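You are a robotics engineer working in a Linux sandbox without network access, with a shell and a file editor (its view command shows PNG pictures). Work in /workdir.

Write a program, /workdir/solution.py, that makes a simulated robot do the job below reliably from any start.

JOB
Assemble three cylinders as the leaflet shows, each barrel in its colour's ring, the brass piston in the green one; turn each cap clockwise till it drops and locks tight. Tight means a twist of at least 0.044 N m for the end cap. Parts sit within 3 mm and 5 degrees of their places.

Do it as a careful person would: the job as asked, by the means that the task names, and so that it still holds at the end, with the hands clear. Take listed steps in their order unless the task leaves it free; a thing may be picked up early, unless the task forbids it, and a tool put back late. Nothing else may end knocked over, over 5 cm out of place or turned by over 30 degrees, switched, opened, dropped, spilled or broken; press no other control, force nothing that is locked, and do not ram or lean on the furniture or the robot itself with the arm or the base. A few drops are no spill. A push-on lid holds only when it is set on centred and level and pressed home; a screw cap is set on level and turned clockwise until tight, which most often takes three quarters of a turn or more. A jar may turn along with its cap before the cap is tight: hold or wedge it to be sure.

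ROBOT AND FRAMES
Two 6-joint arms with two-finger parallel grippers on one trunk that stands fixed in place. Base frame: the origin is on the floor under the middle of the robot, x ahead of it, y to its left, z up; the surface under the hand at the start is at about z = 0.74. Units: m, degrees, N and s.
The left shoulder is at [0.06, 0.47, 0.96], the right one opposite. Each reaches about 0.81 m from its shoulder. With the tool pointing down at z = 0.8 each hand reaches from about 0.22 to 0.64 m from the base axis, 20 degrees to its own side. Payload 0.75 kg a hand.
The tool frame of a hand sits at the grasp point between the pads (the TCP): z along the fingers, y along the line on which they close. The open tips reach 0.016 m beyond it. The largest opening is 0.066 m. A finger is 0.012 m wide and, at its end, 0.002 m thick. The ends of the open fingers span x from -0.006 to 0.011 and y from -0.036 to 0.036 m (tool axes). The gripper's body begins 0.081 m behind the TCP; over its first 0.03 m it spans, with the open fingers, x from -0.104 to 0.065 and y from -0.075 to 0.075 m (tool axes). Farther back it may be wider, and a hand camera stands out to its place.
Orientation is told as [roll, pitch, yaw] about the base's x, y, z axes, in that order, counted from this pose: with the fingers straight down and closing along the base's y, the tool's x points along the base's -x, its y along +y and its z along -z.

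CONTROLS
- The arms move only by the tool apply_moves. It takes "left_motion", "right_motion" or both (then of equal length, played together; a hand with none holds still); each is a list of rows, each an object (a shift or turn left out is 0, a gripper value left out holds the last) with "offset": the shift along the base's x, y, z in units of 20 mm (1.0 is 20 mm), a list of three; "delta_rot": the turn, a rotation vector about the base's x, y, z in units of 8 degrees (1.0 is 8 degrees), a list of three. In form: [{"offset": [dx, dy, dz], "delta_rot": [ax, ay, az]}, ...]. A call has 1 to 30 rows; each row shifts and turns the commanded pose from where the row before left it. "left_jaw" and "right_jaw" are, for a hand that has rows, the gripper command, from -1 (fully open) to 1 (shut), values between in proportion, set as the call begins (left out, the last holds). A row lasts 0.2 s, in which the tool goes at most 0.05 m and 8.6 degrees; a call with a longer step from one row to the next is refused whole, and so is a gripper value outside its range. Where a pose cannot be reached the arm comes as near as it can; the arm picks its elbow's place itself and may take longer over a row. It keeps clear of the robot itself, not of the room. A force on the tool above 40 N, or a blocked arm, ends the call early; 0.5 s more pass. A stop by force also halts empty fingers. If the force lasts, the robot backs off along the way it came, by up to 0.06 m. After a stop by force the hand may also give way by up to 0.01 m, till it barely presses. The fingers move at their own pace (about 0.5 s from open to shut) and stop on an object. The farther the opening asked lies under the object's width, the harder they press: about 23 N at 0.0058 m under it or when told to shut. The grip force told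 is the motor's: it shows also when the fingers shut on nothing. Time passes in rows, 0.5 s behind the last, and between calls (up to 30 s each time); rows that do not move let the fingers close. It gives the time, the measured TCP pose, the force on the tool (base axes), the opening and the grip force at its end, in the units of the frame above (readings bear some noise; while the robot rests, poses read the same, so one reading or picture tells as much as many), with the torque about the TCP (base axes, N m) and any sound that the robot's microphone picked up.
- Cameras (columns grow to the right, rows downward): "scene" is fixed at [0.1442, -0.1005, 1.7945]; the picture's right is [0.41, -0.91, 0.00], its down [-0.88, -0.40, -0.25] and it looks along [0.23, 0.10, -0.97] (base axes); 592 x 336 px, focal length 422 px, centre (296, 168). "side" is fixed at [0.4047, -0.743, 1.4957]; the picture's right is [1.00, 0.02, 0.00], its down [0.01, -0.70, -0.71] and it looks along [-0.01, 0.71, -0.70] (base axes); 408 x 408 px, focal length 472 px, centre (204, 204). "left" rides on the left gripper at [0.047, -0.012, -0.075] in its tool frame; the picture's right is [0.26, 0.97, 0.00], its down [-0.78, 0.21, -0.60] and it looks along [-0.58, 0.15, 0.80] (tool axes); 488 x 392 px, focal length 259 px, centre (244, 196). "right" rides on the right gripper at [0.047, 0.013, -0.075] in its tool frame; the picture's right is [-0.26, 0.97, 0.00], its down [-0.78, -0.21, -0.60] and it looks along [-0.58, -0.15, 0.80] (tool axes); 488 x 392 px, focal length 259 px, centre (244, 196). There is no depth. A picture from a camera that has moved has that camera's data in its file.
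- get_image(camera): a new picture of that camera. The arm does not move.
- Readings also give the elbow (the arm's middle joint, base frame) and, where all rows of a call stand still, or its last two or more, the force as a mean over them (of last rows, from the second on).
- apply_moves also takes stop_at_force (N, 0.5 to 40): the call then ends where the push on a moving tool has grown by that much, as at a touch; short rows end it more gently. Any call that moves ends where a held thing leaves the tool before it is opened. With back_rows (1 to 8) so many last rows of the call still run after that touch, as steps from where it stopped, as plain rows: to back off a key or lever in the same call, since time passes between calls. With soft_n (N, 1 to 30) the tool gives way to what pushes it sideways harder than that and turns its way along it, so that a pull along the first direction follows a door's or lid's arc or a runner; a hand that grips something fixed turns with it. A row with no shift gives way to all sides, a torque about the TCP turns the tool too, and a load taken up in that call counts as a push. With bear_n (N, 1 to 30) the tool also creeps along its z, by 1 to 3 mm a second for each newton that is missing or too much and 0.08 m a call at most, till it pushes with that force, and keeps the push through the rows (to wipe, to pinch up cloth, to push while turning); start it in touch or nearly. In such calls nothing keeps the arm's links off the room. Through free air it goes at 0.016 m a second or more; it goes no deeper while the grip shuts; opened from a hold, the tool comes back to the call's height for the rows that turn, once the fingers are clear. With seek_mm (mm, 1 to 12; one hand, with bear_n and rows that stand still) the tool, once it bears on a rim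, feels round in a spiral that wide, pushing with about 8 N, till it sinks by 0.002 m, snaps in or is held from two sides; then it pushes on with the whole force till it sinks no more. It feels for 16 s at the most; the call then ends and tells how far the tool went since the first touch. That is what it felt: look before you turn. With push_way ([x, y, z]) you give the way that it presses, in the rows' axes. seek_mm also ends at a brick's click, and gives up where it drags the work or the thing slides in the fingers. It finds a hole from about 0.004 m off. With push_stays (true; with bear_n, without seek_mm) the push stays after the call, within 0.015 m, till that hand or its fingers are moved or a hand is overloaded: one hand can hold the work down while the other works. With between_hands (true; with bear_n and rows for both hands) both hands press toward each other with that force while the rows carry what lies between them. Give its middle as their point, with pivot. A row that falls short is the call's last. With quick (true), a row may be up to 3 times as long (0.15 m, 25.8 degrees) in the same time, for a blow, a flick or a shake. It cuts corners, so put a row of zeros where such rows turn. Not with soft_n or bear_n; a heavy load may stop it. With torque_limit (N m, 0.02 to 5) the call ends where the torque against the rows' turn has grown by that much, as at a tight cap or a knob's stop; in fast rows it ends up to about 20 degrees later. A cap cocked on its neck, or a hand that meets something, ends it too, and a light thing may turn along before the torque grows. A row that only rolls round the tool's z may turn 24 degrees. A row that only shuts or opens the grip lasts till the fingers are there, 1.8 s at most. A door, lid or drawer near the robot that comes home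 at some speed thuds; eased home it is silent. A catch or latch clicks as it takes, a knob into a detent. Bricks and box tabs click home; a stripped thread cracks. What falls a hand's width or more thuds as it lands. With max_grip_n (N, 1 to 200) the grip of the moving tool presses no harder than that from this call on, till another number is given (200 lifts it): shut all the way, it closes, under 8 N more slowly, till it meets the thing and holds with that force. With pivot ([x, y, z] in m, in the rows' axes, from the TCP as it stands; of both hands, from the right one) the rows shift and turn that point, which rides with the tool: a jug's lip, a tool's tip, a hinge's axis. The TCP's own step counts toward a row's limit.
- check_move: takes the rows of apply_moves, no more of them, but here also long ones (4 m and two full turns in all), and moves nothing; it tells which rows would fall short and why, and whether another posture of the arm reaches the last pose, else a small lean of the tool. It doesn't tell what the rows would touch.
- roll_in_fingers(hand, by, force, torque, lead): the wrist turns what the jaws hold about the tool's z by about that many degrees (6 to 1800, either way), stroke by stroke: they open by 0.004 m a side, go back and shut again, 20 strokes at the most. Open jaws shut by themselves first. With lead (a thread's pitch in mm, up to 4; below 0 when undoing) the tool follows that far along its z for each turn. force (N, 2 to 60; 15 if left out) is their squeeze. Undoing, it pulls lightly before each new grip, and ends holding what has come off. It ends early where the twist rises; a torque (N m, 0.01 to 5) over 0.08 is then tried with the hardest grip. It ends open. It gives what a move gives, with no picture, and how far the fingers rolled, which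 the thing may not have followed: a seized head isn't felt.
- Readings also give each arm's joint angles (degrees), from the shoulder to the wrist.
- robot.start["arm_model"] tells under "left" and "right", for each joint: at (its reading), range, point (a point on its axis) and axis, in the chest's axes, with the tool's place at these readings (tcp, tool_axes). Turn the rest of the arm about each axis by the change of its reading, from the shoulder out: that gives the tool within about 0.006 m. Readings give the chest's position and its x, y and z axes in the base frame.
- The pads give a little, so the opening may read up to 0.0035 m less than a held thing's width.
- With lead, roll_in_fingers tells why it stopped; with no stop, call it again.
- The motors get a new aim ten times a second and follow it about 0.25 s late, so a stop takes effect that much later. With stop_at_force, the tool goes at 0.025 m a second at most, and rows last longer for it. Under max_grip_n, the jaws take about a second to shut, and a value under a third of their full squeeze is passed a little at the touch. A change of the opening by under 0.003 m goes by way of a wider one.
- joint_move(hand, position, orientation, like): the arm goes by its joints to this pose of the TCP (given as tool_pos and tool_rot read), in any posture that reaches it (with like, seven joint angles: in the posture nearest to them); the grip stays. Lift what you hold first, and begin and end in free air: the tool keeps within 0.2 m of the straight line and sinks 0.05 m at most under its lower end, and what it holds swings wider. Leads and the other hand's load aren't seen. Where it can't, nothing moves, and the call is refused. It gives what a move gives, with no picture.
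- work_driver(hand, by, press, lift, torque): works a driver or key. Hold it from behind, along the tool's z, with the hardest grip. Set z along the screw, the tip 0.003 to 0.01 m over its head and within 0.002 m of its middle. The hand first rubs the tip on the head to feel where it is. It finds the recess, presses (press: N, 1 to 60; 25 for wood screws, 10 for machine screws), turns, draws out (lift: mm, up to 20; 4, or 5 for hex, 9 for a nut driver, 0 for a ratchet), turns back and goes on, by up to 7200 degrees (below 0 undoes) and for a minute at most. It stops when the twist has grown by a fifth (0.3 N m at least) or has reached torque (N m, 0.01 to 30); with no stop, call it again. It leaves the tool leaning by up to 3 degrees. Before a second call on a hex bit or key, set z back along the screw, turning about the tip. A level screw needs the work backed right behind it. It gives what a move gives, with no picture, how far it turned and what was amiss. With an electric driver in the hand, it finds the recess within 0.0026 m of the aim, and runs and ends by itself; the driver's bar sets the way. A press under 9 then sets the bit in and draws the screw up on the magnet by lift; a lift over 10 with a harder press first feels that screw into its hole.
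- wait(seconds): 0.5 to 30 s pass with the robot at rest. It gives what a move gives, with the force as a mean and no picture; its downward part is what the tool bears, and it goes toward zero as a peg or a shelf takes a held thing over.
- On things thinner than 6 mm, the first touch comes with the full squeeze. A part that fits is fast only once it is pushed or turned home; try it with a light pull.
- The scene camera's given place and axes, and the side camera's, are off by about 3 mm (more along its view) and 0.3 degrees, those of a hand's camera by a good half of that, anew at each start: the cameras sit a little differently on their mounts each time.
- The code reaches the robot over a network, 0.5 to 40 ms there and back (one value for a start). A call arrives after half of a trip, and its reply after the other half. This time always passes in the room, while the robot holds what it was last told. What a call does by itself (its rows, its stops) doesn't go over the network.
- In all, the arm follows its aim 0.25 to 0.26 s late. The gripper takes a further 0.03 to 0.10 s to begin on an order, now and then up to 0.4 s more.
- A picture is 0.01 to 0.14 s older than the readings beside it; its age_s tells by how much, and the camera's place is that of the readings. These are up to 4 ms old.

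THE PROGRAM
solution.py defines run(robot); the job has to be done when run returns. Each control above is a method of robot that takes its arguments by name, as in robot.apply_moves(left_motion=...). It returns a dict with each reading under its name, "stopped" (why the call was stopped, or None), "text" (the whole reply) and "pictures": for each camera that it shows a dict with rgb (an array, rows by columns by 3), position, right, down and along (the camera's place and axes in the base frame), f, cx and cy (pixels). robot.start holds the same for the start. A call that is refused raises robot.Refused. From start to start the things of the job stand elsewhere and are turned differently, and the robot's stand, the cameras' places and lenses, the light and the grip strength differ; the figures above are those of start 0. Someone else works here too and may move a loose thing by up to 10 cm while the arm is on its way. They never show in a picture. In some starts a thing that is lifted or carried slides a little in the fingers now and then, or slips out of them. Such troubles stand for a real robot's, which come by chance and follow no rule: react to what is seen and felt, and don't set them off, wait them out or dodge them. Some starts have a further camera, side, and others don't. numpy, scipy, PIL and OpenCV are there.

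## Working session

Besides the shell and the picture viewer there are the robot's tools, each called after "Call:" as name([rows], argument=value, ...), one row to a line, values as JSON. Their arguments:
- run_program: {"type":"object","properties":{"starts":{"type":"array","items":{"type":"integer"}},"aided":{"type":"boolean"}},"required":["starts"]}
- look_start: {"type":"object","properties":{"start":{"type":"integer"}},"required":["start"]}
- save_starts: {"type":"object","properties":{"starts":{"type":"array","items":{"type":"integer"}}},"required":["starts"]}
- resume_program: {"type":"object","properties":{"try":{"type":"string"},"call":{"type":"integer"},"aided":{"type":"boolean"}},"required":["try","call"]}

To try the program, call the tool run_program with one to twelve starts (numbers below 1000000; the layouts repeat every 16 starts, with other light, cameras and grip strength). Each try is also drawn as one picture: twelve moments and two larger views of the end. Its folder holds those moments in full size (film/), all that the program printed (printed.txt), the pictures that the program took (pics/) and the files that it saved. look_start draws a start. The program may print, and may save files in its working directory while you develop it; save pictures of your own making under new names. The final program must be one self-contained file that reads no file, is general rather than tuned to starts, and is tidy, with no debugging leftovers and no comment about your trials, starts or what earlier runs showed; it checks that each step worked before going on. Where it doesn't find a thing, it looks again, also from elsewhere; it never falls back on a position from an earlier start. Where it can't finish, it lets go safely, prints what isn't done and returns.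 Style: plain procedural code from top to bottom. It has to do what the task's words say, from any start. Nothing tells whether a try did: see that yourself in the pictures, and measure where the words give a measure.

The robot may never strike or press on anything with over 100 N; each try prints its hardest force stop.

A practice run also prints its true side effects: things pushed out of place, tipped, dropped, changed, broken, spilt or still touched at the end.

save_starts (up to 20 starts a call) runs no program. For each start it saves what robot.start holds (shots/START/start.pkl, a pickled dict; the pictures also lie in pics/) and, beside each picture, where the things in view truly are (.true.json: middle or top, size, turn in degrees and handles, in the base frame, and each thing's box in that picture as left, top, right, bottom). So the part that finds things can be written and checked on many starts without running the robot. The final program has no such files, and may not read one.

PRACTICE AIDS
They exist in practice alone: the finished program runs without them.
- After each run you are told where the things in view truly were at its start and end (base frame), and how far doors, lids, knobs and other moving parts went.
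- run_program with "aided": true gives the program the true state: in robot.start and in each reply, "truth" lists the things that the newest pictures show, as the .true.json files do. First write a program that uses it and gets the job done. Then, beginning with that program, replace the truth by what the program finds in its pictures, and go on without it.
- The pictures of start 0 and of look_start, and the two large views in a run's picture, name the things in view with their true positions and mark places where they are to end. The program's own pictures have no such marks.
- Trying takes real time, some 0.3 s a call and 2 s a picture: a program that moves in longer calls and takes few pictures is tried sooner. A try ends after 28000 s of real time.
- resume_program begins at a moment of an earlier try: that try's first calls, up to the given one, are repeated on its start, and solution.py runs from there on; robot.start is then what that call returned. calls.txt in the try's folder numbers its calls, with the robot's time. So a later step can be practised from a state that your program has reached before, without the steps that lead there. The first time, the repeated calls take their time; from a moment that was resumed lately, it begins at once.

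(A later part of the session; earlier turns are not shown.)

```bash
cd /workdir && cat lib/a_kin.py lib/b_move.py
```

```text
"""Assembles three cylinders in the jig: barrels, then pistons, then springs, then bayonet caps.

Poses are 4 x 4 matrices in the base frame, lengths are metres and joint angles radians.
"""
import itertools

import cv2
import numpy as np
from scipy.spatial.transform import Rotation

MM = 0.001
DEG = np.pi / 180
TABLE = 0.74
SIDES = {"left": 1, "right": -1}


# ---------------------------------------------------------------- poses

def frame(place=(0, 0, 0), axes=np.eye(3)):
    pose = np.eye(4)
    pose[:3, :3], pose[:3, 3] = axes, place
    return pose


def rot_y(angle):
    c, s = np.cos(angle), np.sin(angle)
    return np.array([[c, 0, s], [0, 1, 0], [-s, 0, c]])


def rot_z(angle):
    c, s = np.cos(angle), np.sin(angle)
    return np.array([[c, -s, 0], [s, c, 0], [0, 0, 1]])


def invert(pose):
    return frame(-pose[:3, 3] @ pose[:3, :3], pose[:3, :3].T)


def carry(pose, points):
    """Points given in the pose's own frame, told in the frame outside it."""
    return np.asarray(points) @ pose[:3, :3].T + pose[:3, 3]


def raised(pose, height):
    return frame((0, 0, height)) @ pose


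def nudged(pose, step):
    """The pose shifted by step[:3] and turned on the spot by the rotation vector step[3:]."""
    return frame(pose[:3, 3] + step[:3], Rotation.from_rotvec(step[3:]).as_matrix() @ pose[:3, :3])


def step_between(a, b):
    turn = Rotation.from_matrix(b[:3, :3] @ a[:3, :3].T).as_rotvec()
    return np.concatenate([b[:3, 3] - a[:3, 3], turn])


def length(vectors):
    return np.linalg.norm(vectors, axis=-1)


def lean(pose):
    """Angle between the pose's z axis and the vertical."""
    return np.arccos(np.clip(pose[2, 2], -1, 1))


def bearing(way):
    return np.arctan2(way[1], way[0])


def grid(*axes):
    return np.stack(np.meshgrid(*axes, indexing="ij"), -1).reshape(-1, len(axes))


# ---------------------------------------------------------------- arm model

SHOULDER = {"left": np.array([0.06, 0.47, 0.96]), "right": np.array([0.06, -0.47, 0.96])}
UPPER_ARM, FOREARM, WRIST, ELBOW_CRANK = 0.30585, 0.3, 0.1997, 11.227 * DEG
JOINT_SIGNS = {"left": np.array([-1, 1, 1, -1, 1, -1]), "right": np.ones(6)}
JOINT_LOW = np.array([-120, -70, 24, -120, 9, -170]) * DEG
JOINT_HIGH = np.array([120, 69.5, 160, 120, 120, 170]) * DEG
# Spread of the arm's errors: joint offsets, sag per metre of lever, shift of the stand.
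ERROR_SPREAD = np.r_[np.array([2, 1, 1, 3, 2, 3]) * DEG, np.array([0.01, 1, 2, 6, 6, 0.01]) * DEG,
                     12 * MM, 12 * MM, 5 * MM]


def forward(hand, q):
    """Tool pose for the joints waist, shoulder, elbow, forearm roll, wrist pitch and wrist roll."""
    forearm = rot_z(q[0]) @ rot_y(q[1] + q[2])
    axes = forearm @ rot_z(q[3]) @ rot_y(q[4]) @ rot_z(q[5])
    upper = rot_z(q[0]) @ rot_y(q[1] + ELBOW_CRANK)
    return frame(SHOULDER[hand] + UPPER_ARM * upper[:, 2] + FOREARM * forearm[:, 2] + WRIST * axes[:, 2], axes)


def inverse(hand, pose):
    """Joints for a tool pose; beyond reach, those of the stretched arm."""
    wrist = pose[:3, 3] - WRIST * pose[:3, 2] - SHOULDER[hand]
    bend = np.arccos(np.clip((wrist @ wrist - UPPER_ARM ** 2 - FOREARM ** 2) / (2 * UPPER_ARM * FOREARM), -1, 1))
    waist = np.arctan2(wrist[1], wrist[0])
    upper = (np.arctan2(np.hypot(*wrist[:2]), wrist[2])
             - np.arctan2(FOREARM * np.sin(bend), UPPER_ARM + FOREARM * np.cos(bend)))
    rest = (rot_z(waist) @ rot_y(upper + bend)).T @ pose[:3, :3]
    return np.array([waist, upper - ELBOW_CRANK, bend + ELBOW_CRANK, np.arctan2(rest[1, 2], rest[0, 2]),
                     np.arccos(np.clip(rest[2, 2], -1, 1)), np.arctan2(rest[2, 1], -rest[2, 0])])


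def jacobian(q, point=(0, 0, 0)):
    """Shift of a point of the tool, and turn of the tool, for a unit turn of each joint."""
    waist = rot_z(q[0])
    forearm = waist @ rot_y(q[1] + q[2])
    rolled = forearm @ rot_z(q[3])
    tool = rolled @ rot_y(q[4]) @ rot_z(q[5])
    elbow = UPPER_ARM * (waist @ rot_y(q[1] + ELBOW_CRANK))[:, 2]
    wrist = elbow + FOREARM * forearm[:, 2]
    axes = np.array([waist[:, 2], waist[:, 1], waist[:, 1], forearm[:, 2], rolled[:, 1], tool[:, 2]])
    pivots = np.array([np.zeros(3), np.zeros(3), elbow, wrist, wrist, wrist])
    return np.vstack([np.cross(axes, wrist + WRIST * tool[:, 2] + tool @ point - pivots).T, axes.T])


def joint_error(arm, q):
    return arm["errors"][:6] - arm["errors"][6:12] * jacobian(q)[2]


def true_pose(arm, q=None):
    """Where the tool truly is when its joints read q (by default, as they read now)."""
    q = arm["q"] if q is None else q
    return frame(arm["errors"][12:]) @ forward(arm["hand"], q + joint_error(arm, q))


def joints_for(arm, pose):
    """The joint readings at which the tool truly has this pose."""
    q = inverse(arm["hand"], frame(-arm["errors"][12:]) @ pose)
    return q - joint_error(arm, q - arm["errors"][:6])


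def outward(arm, place):
    """Level axes whose x points from the arm's shoulder to the place."""
    return rot_z(bearing(place - SHOULDER[arm["hand"]]))


# ---------------------------------------------------------------- motion

# Half the dead band that friction gives each joint, its droop per metre of lever, its stiffness in N m per radian.
PLAY = np.array([0.14, 0.6, 0.35, 0.12, 0.1, 0.3]) * DEG
DROOP = np.array([0, 2.1, 1.7, 1.8, 1.5, 0]) * DEG
STIFFNESS = np.array([45, 260, 240, 60, 55, 10])
FULL_OPENING = 66 * MM
ROW_UNITS = np.repeat([20 * MM, 8 * DEG], 3)
PINCH = np.array([4.2, 0, 12]) * MM


def new_arm(robot, hand):
    arm = {"robot": robot, "hand": hand, "errors": np.zeros(len(ERROR_SPREAD)), "sightings": [],
           "side": np.zeros(6), "wiggle": 1.2 * DEG, "held": None, "parked": False, "camera known": False,
           "shunned": [], "elbow slack": 0.0}
    take_readings(arm, robot.start)
    arm["aim"], arm["command"] = arm["q"], forward(hand, arm["q"])
    arm["mount"] = invert(forward(hand, arm["q"])) @ camera_pose(robot.start["pictures"][hand])
    return arm


def take_readings(arm, reply):
    """Notes a reply's readings; the tool pose and the joint angles are merged into one set of joints."""
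    hand = arm["hand"]
    axes = Rotation.from_euler("xyz", reply[hand + "_tool_rot"], degrees=True).as_matrix() @ rot_y(np.pi)
    q = np.radians(np.delete(reply[hand + "_joint angles"], 2)) * JOINT_SIGNS[hand]
    weight = np.repeat([DEG / MM, 1], 3)
    miss = step_between(forward(hand, q), frame(reply[hand + "_tool_pos"], axes)) * weight
    system = np.vstack([jacobian(q) * weight[:, None], np.eye(6)])
    arm["q"] = q + np.linalg.lstsq(system, np.r_[miss, np.zeros(6)], rcond=None)[0]
    arm["opening"], arm["push"] = reply[hand + "_grip_width"], reply[hand + "_force"][2]
    arm["reply"] = reply


def balanced(q, push=0.0):
    """The command under which the joints rest at q while the fingers bear down with push newtons."""
    return q + jacobian(q, PINCH)[2] * (DROOP - push / STIFFNESS)


def hold_here(arm):
    """Commands the pose that the arm has, so that its command is known again after a stop."""
    arm["aim"], arm["side"] = arm["q"], np.zeros(6)
    arm["command"] = forward(arm["hand"], balanced(arm["q"]))
    angles = Rotation.from_matrix(arm["command"][:3, :3] @ rot_y(np.pi)).as_euler("xyz", degrees=True)
    try:
        take_readings(arm, arm["robot"].joint_move(
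            hand=arm["hand"], position=arm["command"][:3, 3].tolist(), orientation=angles.tolist(),
            like=list(arm["reply"][arm["hand"] + "_joint angles"])))
    except arm["robot"].Refused:
        arm["command"] = forward(arm["hand"], arm["q"])


def send(arm, rows, **options):
    """Plays the rows, and notes how far the elbow's command lies from where its motor would be idle."""
    for first in range(0, len(rows), 30):
        reply = arm["robot"].apply_moves(**{arm["hand"] + "_motion": rows[first:first + 30]}, **options)
        take_readings(arm, reply)
        if reply["stopped"]:
            hold_here(arm)
            if any(rows):
                raise RuntimeError(reply["stopped"])
    torque = jacobian(arm["q"])[:, 2] @ np.r_[reply[arm["hand"] + "_force"], reply[arm["hand"] + "_torque"]]
    slack = (inverse(arm["hand"], arm["command"]) - balanced(arm["q"]))[2] + torque / STIFFNESS[2]
    arm["elbow slack"] += 0.3 * (np.clip(slack, -1.5 * DEG, 1.5 * DEG) - arm["elbow slack"])


def poses_between(hand, start, end):
    """Poses, at most one row apart, that lead evenly from one set of joints to another."""
    count = 1
    while True:
        poses = [forward(hand, q) for q in np.linspace(start, end, count + 1)]
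        steps = np.array([step_between(a, b) for a, b in zip(poses, poses[1:])])
        excess = max(length(steps[:, :3]).max() / 0.04, length(steps[:, 3:]).max() / (8.4 * DEG))
        if excess <= 1:
            return poses[1:]
        count = int(np.ceil(count * excess))


def rows_to(arm, q):
    """The rows that move the arm's command to these joints, rounded as the robot would round them."""
    rows = []
    for pose in poses_between(arm["hand"], inverse(arm["hand"], arm["command"]), q):
        step = np.round(step_between(arm["command"], pose) / ROW_UNITS / 0.005) * 0.005
        arm["command"] = nudged(arm["command"], step * ROW_UNITS)
        rows.append({"offset": step[:3].tolist(), "delta_rot": step[3:].tolist()})
    return rows


def within_range(path):
    """A list of joint readings, with each joint held at its end where the path would pass that."""
    return np.clip(np.unwrap(path, axis=0), JOINT_LOW - 2 * DEG, JOINT_HIGH + DEG)


def drive(arm, path, rest=2, push=0.0, **options):
    """Follows a list of joint readings, allowing for friction, while bearing down with push newtons."""
    rows = []
    for q, force in zip(within_range([arm["aim"], *path])[1:], np.broadcast_to(push, len(path))):
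        arm["side"] = np.clip(arm["side"] + (q - arm["aim"]) / (0.1 * DEG), -1, 1)
        if force:
            arm["side"][1] = 1
        rows += rows_to(arm, balanced(q, force) + arm["side"] * PLAY)
        arm["aim"] = q
    send(arm, rows + [{}] * rest, **options)
    if abs(arm["q"] - arm["aim"])[:5].max() > 2.5 * DEG:
        dbg("  short", arm["q"] / DEG, arm["aim"] / DEG)  #D
        arm["shunned"].append(arm["aim"])
        hold_here(arm)
        raise RuntimeError("the arm has fallen short")


def line(arm, start, goal, pace):
    """Joints that lead the tool in a straight line, by pace at a time."""
    step = step_between(start, goal)
    count = int(max(length(step[:3]) / pace, length(step[3:]) / (7 * DEG))) + 1
    return [joints_for(arm, nudged(start, step * (i + 1) / count)) for i in range(count)]


def glide(arm, goal, pace=10 * MM, **options):
    drive(arm, line(arm, true_pose(arm, arm["aim"]), goal, pace), **options)


def joint_step(arm, miss, point, free):
    """The turns of the free joints that shift a point of the tool by miss[:3], and turn it by miss[3:] if they can."""
    weight = np.array([1, 1, 1, 0.02, 0.02, 0.02])
    turns = np.linalg.lstsq(jacobian(arm["q"], point) * free * weight[:, None], miss * weight, rcond=None)[0]
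    return turns * free


def trim(arm, turns):
    """Turns the joints a little, without bearing down hard.

    A joint that has stuck is urged on harder, and one that is to stay is eased. The arm ignores tiny
    orders, so each comes with a small roll of the wrist, to and fro.
    """
    rest, side = balanced(arm["q"]), np.sign(turns)
    rest[2] += arm["elbow slack"]
    urge = inverse(arm["hand"], arm["command"]) - rest
    urge[:3] = (side * np.maximum(side * urge, 0.7 * PLAY))[:3]
    urge[5] = arm["wiggle"] = -arm["wiggle"]
    command = rest + np.clip(urge + turns, -3 * DEG, 3 * DEG)
    command[1] = min(command[1], balanced(arm["q"], 9.0)[1] + PLAY[1])
    send(arm, rows_to(arm, command))
    arm["aim"], arm["side"] = arm["q"], np.zeros(6)


def settle(arm, goal, across=0.9 * MM, upward=1.6 * MM, point=PINCH, tries=10):
    """In free air: trims the joints till a point of the tool is where the goal pose has it.

    The big joints move in jerks, so the last millimetres are left to the wrist.
    """
    for _ in range(tries):
        pose = true_pose(arm)
        miss = np.r_[carry(goal, point) - carry(pose, point), step_between(pose, goal)[3:]]
        if length(miss[:2]) < across and abs(miss[2]) < upward and length(miss[3:5]) < DEG + across / WRIST:
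            return True
        off = abs(joints_for(arm, goal) - arm["q"]) / DEG
        free = np.array([off[0] > 0.3, abs(miss[2]) > 0.8 * upward or off[2] > 0.8, off[2] > 0.8, 1, 1, 1])
        trim(arm, 0.6 * joint_step(arm, miss, point, free))
    dbg("   unsettled", miss / np.repeat([MM, DEG], 3))  #D
    return False


def jaw_order(arm, opening, force=200):
    return {arm["hand"] + "_jaw": float(np.clip(1 - 2 * opening / FULL_OPENING, -1, 1)), "max_grip_n": force}


def set_jaws(arm, opening, force=200, rows=4):
    send(arm, [{}] * rows, **jaw_order(arm, opening, force))
```

```bash
cd /workdir && cat lib/c_see.py lib/d_find.py
```

```text
# ---------------------------------------------------------------- shapes

def circle(radius, z, y=0.0, count=None):
    """Points of a level circle, each followed by its tangent."""
    angle = np.linspace(0, 2 * np.pi, count or int(np.clip(radius * 4, 12, 64)), endpoint=False)
    c, s = np.cos(angle), np.sin(angle)
    return np.column_stack([radius * c * MM, (y + radius * s) * MM, np.full_like(c, z * MM), -s, c, 0 * c])


def segment(start, end, count):
    way = np.subtract(end, start)
    points = start + (np.arange(count)[:, None] + 0.5) / count * way
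    return np.hstack([points * MM, np.tile(way / length(way), (count, 1))])


def make_shape(edges, tubes=(), walls=()):
    """A shape from millimetres: its edges, the solid tubes (y, outer, inner, bottom, top) that hide
    what lies behind them, and the round walls (radius, bottom, top) whose outlines show."""
    return {"edges": np.vstack(edges), "tubes": np.reshape(tubes, (-1, 5)) * MM, "walls": list(walls)}


def barrel_shape(bore):
    rims = [(20, 0), (20, 25), (12.55, 23.4), (bore, 23.4)]
    return make_shape([circle(*rim) for rim in rims],
                      [(0, 20, 17.7, 0, 25), (0, 12.55, bore, 0, 23.4), (0, 20, -1, 0, 3)], [(20, 0, 25)])


def piston_shape(disc):
    rims = [(disc, 0), (disc, 4.2), (3.75, 22), (1.5, 22)]
    return make_shape([circle(radius, z, count=int(8 * radius)) for radius, z in rims],
                      [(0, disc, -1, 0, 4.2), (0, 3.75, -1, 0, 22)], [(disc, 0, 4.2), (3.75, 4.2, 22)])


def jig_shape():
    edges, tubes = [], []
    for y in (-81, 0, 81):
        edges += [circle(27.2, 7.8, y), circle(27.2, 0, y), circle(20.7, 6.45, y), circle(20.7, 0, y)]
        tubes += [(y, 27.2, 22.05, -1, 7.8), (y, 27.2, 20.7, -1, 6.45)]
    for side in (-1, 1):
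        edges += [segment((40 * side, -126, 0), (40 * side, 126, 0), 50),
                  segment((-40, 126 * side, 0), (40, 126 * side, 0), 16)]
    return make_shape(edges, tubes)


SHAPES = {
    "jig": jig_shape(),
    "yellow barrel": barrel_shape(10.5), "green barrel": barrel_shape(8.5), "white barrel": barrel_shape(10.5),
    "red piston": piston_shape(10), "brass piston": piston_shape(8),
    "spring": make_shape([circle(7.5, 0), circle(7.5, 16)], [(0, 7.7, 6.3, 0, 16)], [(7.5, 0, 16)]),
    "cap": make_shape([circle(20.27, 5), circle(20.27, 8), circle(5, 8)], [(0, 20.27, 5, 5, 8)]),
}
COIL = np.array([(7 * np.cos(9 * np.pi * t), 7 * np.sin(9 * np.pi * t), 0.8 + 14.4 * t)
                 for t in np.linspace(0, 1, 91)]) * MM
PLATE, STAND = 14 * MM, 20 * MM
RING_PITCH = 81 * MM
RINGS = {"yellow": 1, "green": 0, "white": -1}
# Radius and height of each kind of part.
SIZES = {kind: (shape["tubes"][:, 1].max(), shape["tubes"][:, 4].max()) for kind, shape in SHAPES.items()}
# Half the depth, half the width and the height of the leaflet, which stands like a tent.
LEAFLET = np.array([96.5, 210, 265]) * MM
# One finger in the tool frame, in millimetres, with y counted outward from its pad.
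FINGER_EDGES = [((0, 0, 16.6), (5, 0, 16.1), 10), ((-1.3, 0.1, 14.8), (-21, 5.64, -40), 40),
                ((9.9, 4.15, 12), (16.2, 18.8, -20), 30)]
FINGER_CORNERS = np.array([(9.5, 0, 16.3), (-1.2, 0, 16.6), (9.5, 2.6, 16.3), (-1.2, 2.6, 16.6), (-21, 5.6, -40),
                           (18.8, 6, -37), (19.5, 26.6, -37), (-21, 27, -40), (-28, 6, -60), (-28, 30, -60)])
KNUCKLE_CORNERS = np.array([(18.8, 6, -36), (19.5, 27, -36), (27, 5.5, -45), (27, 27, -44), (-28, 6, -60),
                            (-28, 30, -60), (27, 5.5, -62), (27, 30, -62)])


def ring_pose(jig, ring):
    return jig @ frame((0, RINGS[ring] * RING_PITCH, 0))


def on_finger(points, side, opening):
    return (np.asarray(points) + (0, opening / 2 / MM, 0)) * (1, side, 1)


def outline(shape, eye):
    """The edges of a shape and the outlines of its walls, seen from a place in its own frame."""
    pieces = [shape["edges"]]
    for radius, bottom, top in shape["walls"]:
        if length(eye[:2]) > 1.5 * radius * MM:
            for side in (-1, 1):
                angle = np.arctan2(eye[1], eye[0]) + side * np.arccos(radius * MM / length(eye[:2]))
                x, y = radius * np.cos(angle), radius * np.sin(angle)
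                count = int((top - bottom) * length(eye[:2]) / length(eye) / 1.5) + 1
                pieces.append(segment((x, y, bottom), (x, y, top), count))
    return np.vstack(pieces)


def hidden(points, eye, tubes):
    """Which points lie behind one of the tubes, seen from the eye."""
    skin = 0.12 * MM
    ray = eye - points
    rise = np.where(abs(ray[:, 2]) < 1e-9, 1e-9, ray[:, 2])
    a = (ray[:, :2] ** 2).sum(1) + 1e-15
    behind = np.zeros(len(points), bool)
    for y, outer, inner, bottom, top in tubes:
        start = points[:, :2] - (0, y)
        b, c = (start * ray[:, :2]).sum(1), (start ** 2).sum(1)
        enter, leave = np.sort(np.clip((np.array([[bottom + skin], [top - skin]]) - points[:, 2]) / rise, 0, 1), 0)
        nearest, first, last = (a * t * t + 2 * b * t + c for t in (np.clip(-b / a, enter, leave), enter, leave))
        behind |= (leave > enter) & (nearest < (outer - skin) ** 2) & (np.sqrt(np.maximum(first, last)) > inner + skin)
    return behind


# ---------------------------------------------------------------- pictures

def camera_pose(picture):
    axes = np.column_stack([picture["right"], picture["down"], picture["along"]])
    return frame(picture["position"], Rotation.from_matrix(axes).as_matrix())


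def make_view(picture, camera):
    image = cv2.GaussianBlur(picture["rgb"].astype(np.float32), (0, 0), 0.6)
    clear = np.zeros(image.shape[:2], np.float32)
    clear[4:-4, 4:-4] = 1
    return {"image": image, "clear": clear, "camera": camera, "f": picture["f"],
            "middle": np.array([picture["cx"], picture["cy"]]) - 0.5}


def project(view, points):
    local = carry(invert(view["camera"]), points)
    return local[..., :2] / np.maximum(local[..., 2:], 2 * MM) * view["f"] + view["middle"]


def sample(image, pixels):
    """The image's values at pixel places of any array shape; zero outside it."""
    flat = pixels.reshape(-1, 2).astype(np.float32)
    padded = np.vstack([flat, np.zeros((1024 - len(flat) % 1024, 2), np.float32)]).reshape(-1, 1024, 2)
    values = cv2.remap(image, padded, None, cv2.INTER_LINEAR).reshape((-1,) + image.shape[2:])
    return values[:len(flat)].reshape(pixels.shape[:-1] + image.shape[2:])


def hand_view(arm):
    """A new picture from the hand, with the fingers masked out."""
    picture = arm["robot"].get_image(camera=arm["hand"])["pictures"][arm["hand"]]
    tool = true_pose(arm)
    view = dict(make_view(picture, tool @ arm["mount"]), tool=tool, arm=arm, q=arm["q"], held=arm["held"])
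    view.update(call=len(_LOG), opening=arm["opening"])  #D
    for side, corners in itertools.product((-1, 1), (FINGER_CORNERS, KNUCKLE_CORNERS)):
        pixels = project(view, carry(tool, on_finger(corners, side, arm["opening"]) * MM))
        hull = cv2.convexHull(np.round(pixels).astype(np.int32))
        cv2.fillConvexPoly(view["clear"], hull, 0)
        cv2.polylines(view["clear"], [hull], True, 0, 7)
    return view


def visible_edges(view, shape, pose, blockers=()):
    """The outline points that a view should show: in the base frame, in pixels, and their normals."""
    eye = view["camera"][:3, 3]
    edges = outline(shape, carry(invert(pose), eye))
    points = carry(pose, edges[:, :3])
    pixels = project(view, points)
    along = project(view, carry(pose, edges[:, :3] + 0.1 * MM * edges[:, 3:])) - pixels
    normals = along[:, ::-1] * (1, -1) / (length(along)[:, None] + 1e-12)
    shown = sample(view["clear"], pixels) > 0.99
    for other, place in [(shape, pose), *blockers]:
        shown &= ~hidden(carry(invert(place), points), carry(invert(place), eye), other["tubes"])
    return points[shown], pixels[shown], normals[shown]


def edge_map(view):
    """Strength of the picture's edges, from 0 to 1, times the cosine and sine of their doubled angle."""
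    if view.get("edges") is None:
        dx, dy = (cv2.Sobel(view["image"], cv2.CV_32F, *order, scale=1 / 8) for order in ((1, 0), (0, 1)))
        doubled = np.dstack([(dx * dx - dy * dy).sum(2), 2 * (dx * dy).sum(2)])
        strength = np.sqrt(length(doubled))[..., None] + 1e-6
        view["edges"] = (doubled / (strength * (strength + 6))).astype(np.float32)
    return view["edges"]


def edge_match(view, pixels, normals):
    """How well the picture's edges agree with these, from -1 to 1 at each pixel."""
    doubled = np.stack([normals[..., 0] ** 2 - normals[..., 1] ** 2, 2 * normals[..., 0] * normals[..., 1]], -1)
    return (sample(edge_map(view), pixels) * doubled).sum(-1) * sample(view["clear"], pixels)


def level_shifts(reach, pitch):
    """A grid of level shifts; the reach is one number, or one for x and one for y."""
    counts = (np.broadcast_to(reach, 2) / pitch).astype(int)
    return grid(*[np.arange(-count, count + 1) * pitch for count in counts], [0])


def sweep(view, shape, pose, reach, blockers=()):
    """The pose, shifted on the level by up to reach, at which the shape's outline matches best."""
    points, _, normals = visible_edges(view, shape, pose, blockers)
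    shifts = level_shifts(reach, 1.5 * length(pose[:3, 3] - view["camera"][:3, 3]) / view["f"])
    score = edge_match(view, project(view, points + shifts[:, None]), normals).sum(1)
    return frame(shifts[np.argmax(score - length(shifts))]) @ pose


def edges_near(view, pixels, normals, reach):
    """For each pixel, the distance along its normal to the likeliest edge within reach, or nan."""
    steps = np.arange(-reach - 1, reach + 1.01, 0.5)
    line = pixels[:, None] + steps[:, None] * normals[:, None]
    aside = (normals[:, ::-1] * (1, -1))[:, None]
    profile = sum(sample(view["image"], line + k * aside) for k in (-1, 0, 1)) / 3
    slope = length(profile[:, 2:] - profile[:, :-2])
    before, here, after = slope[:, :-2], slope[:, 1:-1], slope[:, 2:]
    peak = (here > before) & (here >= after) & (here > 4) & (sample(view["clear"], line[:, 2:-2]) > 0.5)
    offsets = steps[2:-2] + 0.25 * (before - after) / np.minimum(before - 2 * here + after, -1e-6)
    merit = peak * here * np.exp(-0.5 * (steps[2:-2] / (0.6 * reach)) ** 2)
    return np.where(peak.any(1), offsets[np.arange(len(pixels)), merit.argmax(1)], np.nan)


def pixel_slopes(view, points, normals, pivot):
    """Movement of each point along its normal in the picture, for a shift and a turn about the pivot."""
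    local = carry(invert(view["camera"]), points)
    depth = local[:, 2:]
    way = np.hstack([normals, -(normals * local[:, :2]).sum(1, keepdims=True) / depth]) * view["f"] / depth
    way = way @ view["camera"][:3, :3].T
    return np.hstack([way, np.cross(points - pivot, way)])


def fit_shape(view, shape, pose, spread, blockers=(), reaches=(4, 3, 2, 2)):
    """Fits a pose to the picture's edges; spread tells how far it may shift (mm) and turn (degrees).

    Gives the pose, the share of the outline that was found, and the information matrix of the fit.
    """
    prior = np.diag(1 / (np.array(spread) * np.repeat([MM, DEG], 3)) ** 2)
    total, share, information = np.zeros(6), 0.0, np.zeros((6, 6))
    for reach in reaches:
        current = nudged(pose, total)
        points, pixels, normals = visible_edges(view, shape, current, blockers)
        if len(points) < 12:
            return pose, 0.0, np.zeros((6, 6))
        offsets = edges_near(view, pixels, normals, reach)
        found = np.isfinite(offsets)
        slopes = pixel_slopes(view, points[found], normals[found], current[:3, 3])
        target = offsets[found] + slopes @ total
        for scale in np.linspace(reach / 2, reach / 5, 6):
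            weight = 1 / (1 + ((target - slopes @ total) / scale) ** 2)
            information = slopes.T @ (slopes * weight[:, None])
            total = np.linalg.solve(information + prior, slopes.T @ (weight * target))
        share = np.sum(abs(target - slopes @ total) < 0.7) / len(points)
    return nudged(pose, total), share, information


def darkness(view, size):
    """How much darker each pixel is than its surroundings, for things thinner than size pixels."""
    if size not in view:
        bright = view["image"] @ np.float32([0.15, 0.35, 0.5])
        disc = cv2.getStructuringElement(cv2.MORPH_ELLIPSE, (size, size))
        around = cv2.morphologyEx(bright, cv2.MORPH_CLOSE, disc)
        view[size] = (around - bright) / (around + 12) * view["clear"]
    return view[size]


def coil_match(view, pose):
    """Correlation between the dark lines in the picture and a spring drawn at this pose."""
    middle = carry(pose, (0, 0, 8 * MM))
    scale = view["f"] * MM / max(carry(invert(view["camera"]), middle)[2], 0.05)
    half = int(14 * scale) + 2
    corner = np.round(project(view, middle)).astype(int) - half
    window = np.s_[corner[1]:corner[1] + 2 * half, corner[0]:corner[0] + 2 * half]
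    clear = view["clear"][window] > 0
    if corner.min() < 0 or clear.shape != (2 * half, 2 * half) or clear.mean() < 0.4:
        return 0.0
    drawn = np.zeros((6 * half, 6 * half), np.uint8)
    wire = np.round(((project(view, carry(pose, COIL)) - corner) * 3 + 1) * 16).astype(np.int32)
    cv2.polylines(drawn, [wire], False, 255, max(1, round(3 * scale - 1)), cv2.LINE_AA, 4)
    drawn = cv2.resize(drawn, clear.shape, interpolation=cv2.INTER_AREA).astype(np.float32)
    a, b = cv2.GaussianBlur(drawn, (0, 0), 0.9)[clear], darkness(view, 4 * int(1.5 * scale) + 5)[window][clear]
    return float(np.mean((a - a.mean()) * b) / ((a.std() + 1) * np.hypot(b.std(), 0.02)))


def fit_spring(view, pose, spread, reach):
    """Fits a spring's pose within reach of a guess; gives the pose and how well it matches."""
    scale = view["f"] * MM / length(pose[:3, 3] - view["camera"][:3, 3])
    shifts = level_shifts(reach, 1.2 * MM / scale)
    guesses = []
    for angle in np.arange(0, 360, 45) * DEG:
        turned = pose @ frame(axes=rot_z(angle))
        dark = sample(darkness(view, 4 * int(1.5 * scale) + 5), project(view, carry(turned, COIL) + shifts[:, None]))
        guesses.append(frame(shifts[np.sqrt(dark).mean(1).argmax()]) @ turned)
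    guess = max(guesses, key=lambda p: coil_match(view, p)) @ frame((0, 0, 8 * MM))
    spread = np.r_[np.array(spread) * np.repeat([MM, DEG], 3), 10]

    def placed(x):
        return nudged(guess, x[:6]) @ frame((0, 0, -8 * MM), rot_z(x[6]))

    def merit(x):
        return coil_match(view, placed(x)) - 0.004 * np.sum((x / spread) ** 2)

    ray = guess[:3, 3] - view["camera"][:3, 3]
    moves = np.vstack([np.diag(np.minimum(spread, [0.6 * MM] * 3 + [4 * DEG] * 3 + [25 * DEG])),
                       np.r_[2 * MM * ray / length(ray), np.zeros(4)]])
    best = np.zeros(7)
    for size in (1, 1, 1, 1, 0.5, 0.5, 0.5, 0.25, 0.25):
        for move in moves * size:
            best = max((best, best + move, best - move), key=merit)
    return placed(best), coil_match(view, placed(best))


def locate(view, kind, pose, reach, spread, blockers=()):
    """A part's pose near a guess, and how sure the match is, from 0 to 1."""
    if kind == "spring":
        return fit_spring(view, pose, spread, reach)
    if "piston" in kind:
        shade = np.log(view["image"].sum(2) + 24) / 2
        view = dict(view, image=100 * np.dstack([tint(view).real, tint(view).imag, shade]), edges=None)
    return fit_shape(view, SHAPES[kind], sweep(view, SHAPES[kind], pose, reach, blockers), spread, blockers)[:2]


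# ---------------------------------------------------------------- calibration

def calibrate_camera(arm):
    """Finds how the camera sits on its mount from the edges of the open fingers."""
    edges = [segment(on_finger(start, side, arm["opening"]), on_finger(end, side, arm["opening"]), count)
             for side in (-1, 1) for start, end, count in FINGER_EDGES]
    picture = arm["robot"].get_image(camera=arm["hand"])["pictures"][arm["hand"]]
    view = make_view(picture, arm["mount"])
    points, _, normals = visible_edges(view, make_shape(edges), frame())
    shifts = grid(*[np.arange(-5, 5.1, 0.5) * MM] * 3)
    score = edge_match(view, project(view, points[::3] + shifts[:, None]), normals[::3]).sum(1)
    fingers, share, _ = fit_shape(view, make_shape(edges), frame(shifts[score.argmax()]), (2, 2, 2, 0.02, 0.02, 0.02))
    if share > 0.6:
        arm.update({"mount": invert(fingers) @ arm["mount"], "camera known": True})


def learn_errors(arm, view, jig, seen, information):
    """Refits the arm's errors to all its sightings of the jig; the newest count most."""
    tool = jig @ invert(seen) @ view["tool"]
    to_jig = np.eye(6)
    to_jig[:3, 3:] = np.cross(jig[:3, 3] - tool[:3, 3], np.eye(3))
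    scatter = np.linalg.inv(to_jig.T @ information @ to_jig + np.eye(6))
    arm["sightings"].append((view["q"], tool, scatter + np.diag(np.repeat([0.7 * MM, 0.25 * DEG], 3) ** 2)))
    for _ in range(2):
        normal, pull = np.diag(ERROR_SPREAD ** -2.0), -arm["errors"] / ERROR_SPREAD ** 2
        for q, pose, spread in arm["sightings"][-40:]:
            joints = jacobian(q + joint_error(arm, q))
            slopes = np.hstack([joints, -joints * jacobian(q)[2], np.eye(6)[:, :3]])
            weighted = slopes.T @ np.linalg.inv(spread)
            normal += weighted @ slopes
            pull += weighted @ step_between(true_pose(arm, q), pose)
        arm["errors"] = arm["errors"] + np.linalg.solve(normal, pull)


# ---------------------------------------------------------------- finding things

CELL = 2 * MM
FIELD = np.stack(np.meshgrid(np.arange(0.14, 0.86, CELL), np.arange(-0.56, 0.56, CELL), [TABLE], indexing="ij"),
                 -1)[:, :, 0]
# Hue in degrees, narrowness, and the saturation at which a colour counts fully.
COLOURS = {"red": (-7, 2, 0.5), "cap": (51, 3, 0.4), "brass": (65, 1.2, 0.15), "yellow": (83, 2.5, 0.3),
           "green": (154, 1.5, 0.3), "mat": (-139, 1, 0.3)}


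def tint(view):
    """Each pixel's colour regardless of its brightness, as a complex number."""
    if "tint" not in view:
        r, g, b = np.log(view["image"] + 8).transpose(2, 0, 1)
        view["tint"] = r - g + 1j * (g - b)
    return view["tint"]


def colour_map(view, colour):
    """How much each pixel looks like the colour, from 0 to 1."""
    if colour not in view:
        if colour == "white":
            value = np.minimum((0.22 - abs(tint(view))) / 0.08, (view["image"][..., 1] - 100) / 40)
        else:
            hue, narrowness, full = COLOURS[colour]
            turned = tint(view) * np.complex64(np.exp(-1j * hue * DEG))
            value = (turned.real - narrowness * abs(turned.imag)) / full
        view[colour] = np.clip(value, 0, 1) * view["clear"]
    return view[colour]


def zone_kernel(*zones):
    """A filter for maps of the field that adds up the means of round zones (weight, inner, outer radius)."""
    half = int(max(zone[2] for zone in zones) / CELL) + 1
    radius = np.hypot(*np.mgrid[-half:half + 1, -half:half + 1]) * CELL
    masks = [(weight, (radius >= inner) & (radius < outer)) for weight, inner, outer in zones]
    return sum(weight * mask / mask.sum() for weight, mask in masks)


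def find_jig(view):
    """The jig's pose, from a green and a yellow ring one pitch apart, or None."""
    pixels = project(view, FIELD + (0, 0, PLATE + 7 * MM))
    kernel = zone_kernel((1, 20 * MM, 28 * MM), (-1, 0, 15 * MM), (-1, 32 * MM, 36 * MM))
    green, yellow = (cv2.filter2D(np.sqrt(sample(colour_map(view, colour), pixels)), -1, kernel).ravel()
                     for colour in ("green", "yellow"))
    places = FIELD.reshape(-1, 3) + (0, 0, PLATE)
    middle = places[green.argmax()]
    yellow *= abs(length(places - middle) - RING_PITCH) < 8 * MM
    if green.max() < 0.25 or yellow.max() < 0.15:
        return None
    return frame(middle, rot_z(bearing(places[yellow.argmax()] - middle) - np.pi / 2))


def find_leaflet(views, jig):
    """The leaflet's pose, as that of the white sheet that stands out best against the mat."""
    depth, width, height = LEAFLET
    slope = np.array([[depth, 0, height] / np.hypot(depth, height), [0, 1, 0]])
    best = np.array([jig[0, 3] + 0.3, jig[1, 3], 0])
    for pitch, count in ((16 * MM, 12), (6 * MM, 4), (3 * MM, 3)):
        border = [np.vstack([grid([inset], np.linspace(-0.95, 0.95, 16) * width),
                             grid(np.linspace(0.02, 0.15, 8), [inset - width, width - inset])]) @ slope - (depth, 0, 0)
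                  for inset in (pitch + 2 * MM, -pitch - 2 * MM)]
        steps = np.arange(-count, count + 1) * pitch
        places = grid(best[0] + steps, best[1] + steps, [TABLE])
        turns = best[2] + steps / width * 0.7
        score = np.zeros((len(turns), len(places)))
        for view, (i, turn) in itertools.product(views, enumerate(turns)):
            contrast = colour_map(view, "white") - colour_map(view, "mat")
            inside, outside = (sample(contrast, project(view, points @ rot_z(turn).T + places[:, None])).sum(1)
                               for points in border)
            score[i] += inside - outside
        i, j = np.unravel_index(score.argmax(), score.shape)
        best = np.r_[places[j, :2], turns[i]]
    return frame((*best[:2], TABLE), rot_z(best[2]))


def cover(view, mask, points, border=1):
    """Blanks in a mask of the picture all that lies among these points."""
    hull = cv2.convexHull(np.round(np.clip(project(view, points), -20000, 20000)).astype(np.int32))
    cv2.fillConvexPoly(mask, hull, 0)
    cv2.polylines(mask, [hull], True, 0, border)


def likeness(view, kind):
    """How much each pixel looks like a part of this kind, from 0 to 1."""
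    size = 4 * int(2 * view["f"] * MM / (view["camera"][2, 3] - TABLE)) + 7
    if kind == "spring":
        others = sum(colour_map(view, colour) for colour in ("red", "cap", "brass", "green", "white"))
        lit = cv2.morphologyEx(view["image"][..., 2], cv2.MORPH_CLOSE, np.ones((size, size))) > 65
        return np.clip(4 * darkness(view, size) - 0.15, 0, 1) * lit * np.clip(1 - cv2.blur(others, (size, size)), 0.3, 1)
    if kind == "white barrel":
        white = cv2.morphologyEx(colour_map(view, "white"), cv2.MORPH_CLOSE, np.ones((size, size)))
        return white * np.clip(8 * darkness(view, size), 0, 1.5)
    return colour_map(view, kind.split()[0])


def ground(world, kind, place):
    """The height at which a part would stand here."""
    if np.all(abs(carry(invert(world["jig"]), place)[:2]) < (0.04, 0.126)):
        return TABLE + PLATE
    on_stand = any(length(pose[:2, 3] - place[:2]) < 25 * MM for pose in world["stand"])
    return TABLE + STAND * (on_stand if world["stand"] else kind == "cap")


def is_ringed(view, pose):
    """Whether a thin dark line runs all round the place of a spring, with nothing coloured inside."""
    middle = carry(pose, (0, 0, 8 * MM))
    scale = view["f"] * MM / max(carry(invert(view["camera"]), middle)[2], 0.05)
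    pixels = project(view, middle) + scale * np.arange(4, 12, 0.5)[:, None, None] * circle(1, 0, count=36)[:, :2] / MM
    shown = sample(view["clear"], pixels).min(0) > 0.99
    dark = sample(darkness(view, 4 * int(scale / 2) + 5), pixels).max(0)
    coloured = sum(sample(colour_map(view, colour), pixels[:6]).mean() for colour in ("red", "brass", "cap"))
    return shown.mean() > 0.4 and np.percentile(dark[shown], 10) > 0.045 and coloured < 0.15


def looks_right(view, kind, pose):
    """Whether a part's top has its colour."""
    if kind == "spring":
        return is_ringed(view, pose)
    radius, height = np.array(SIZES[kind]) / MM
    face = circle(radius - 2, 4.2) if "piston" in kind else circle(18.8, height)
    pixels = project(view, carry(pose, face[:, :3]))
    return sample(colour_map(view, kind.split()[0]), pixels).sum() > 0.45 * sample(view["clear"], pixels).sum()


def spot_parts(world, view, kind):
    """The loose parts of one kind that a view seems to show."""
    radius, height = SIZES[kind]
    marks = likeness(view, kind).astype(np.float32)
    cover(view, marks, carry(world["leaflet"], LEAFLET * [(x, y, 1 - abs(x)) for x in (-1, 0, 1) for y in (-1, 1)]))
    for part in world["fitted"]:
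        cover(view, marks, carry(part["pose"], SHAPES[part["kind"]]["edges"][:, :3]), 3)
    middle = FIELD + (0, 0, STAND / 2 * (kind == "cap") + height * (0.3 if "piston" in kind else 0.6))
    kernel = zone_kernel((1, 0, radius), (-1.5, radius + 7 * MM, radius + 13 * MM))
    response = cv2.filter2D(sample(marks, project(view, middle)), -1, kernel)
    eye = view["camera"][:3, 3]
    response *= (length(FIELD - world["jig"][:3, 3]) < 0.46) & (length(FIELD - eye) < 1.6 * (eye[2] - TABLE))
    peaks = (response > 0.2) & (response == cv2.dilate(response, np.ones((15, 15))))
    parts = []
    for place in middle[peaks][np.argsort(-response[peaks])][:7]:
        guess = frame((*place[:2], ground(world, kind, place)))
        pose, score = locate(view, kind, guess, (12 if kind == "cap" else 5) * MM, (4, 4, depth_spread(kind), 0.5, 0.5, 0.1))
        if looks_right(view, kind, pose):
            parts.append({"kind": kind, "pose": pose, "score": score, "range": length(place - eye)})
            parts[-1]["resp"] = response[tuple(np.round((place[:2] - FIELD[0, 0, :2]) / CELL).astype(int))]  #D
    return parts
```

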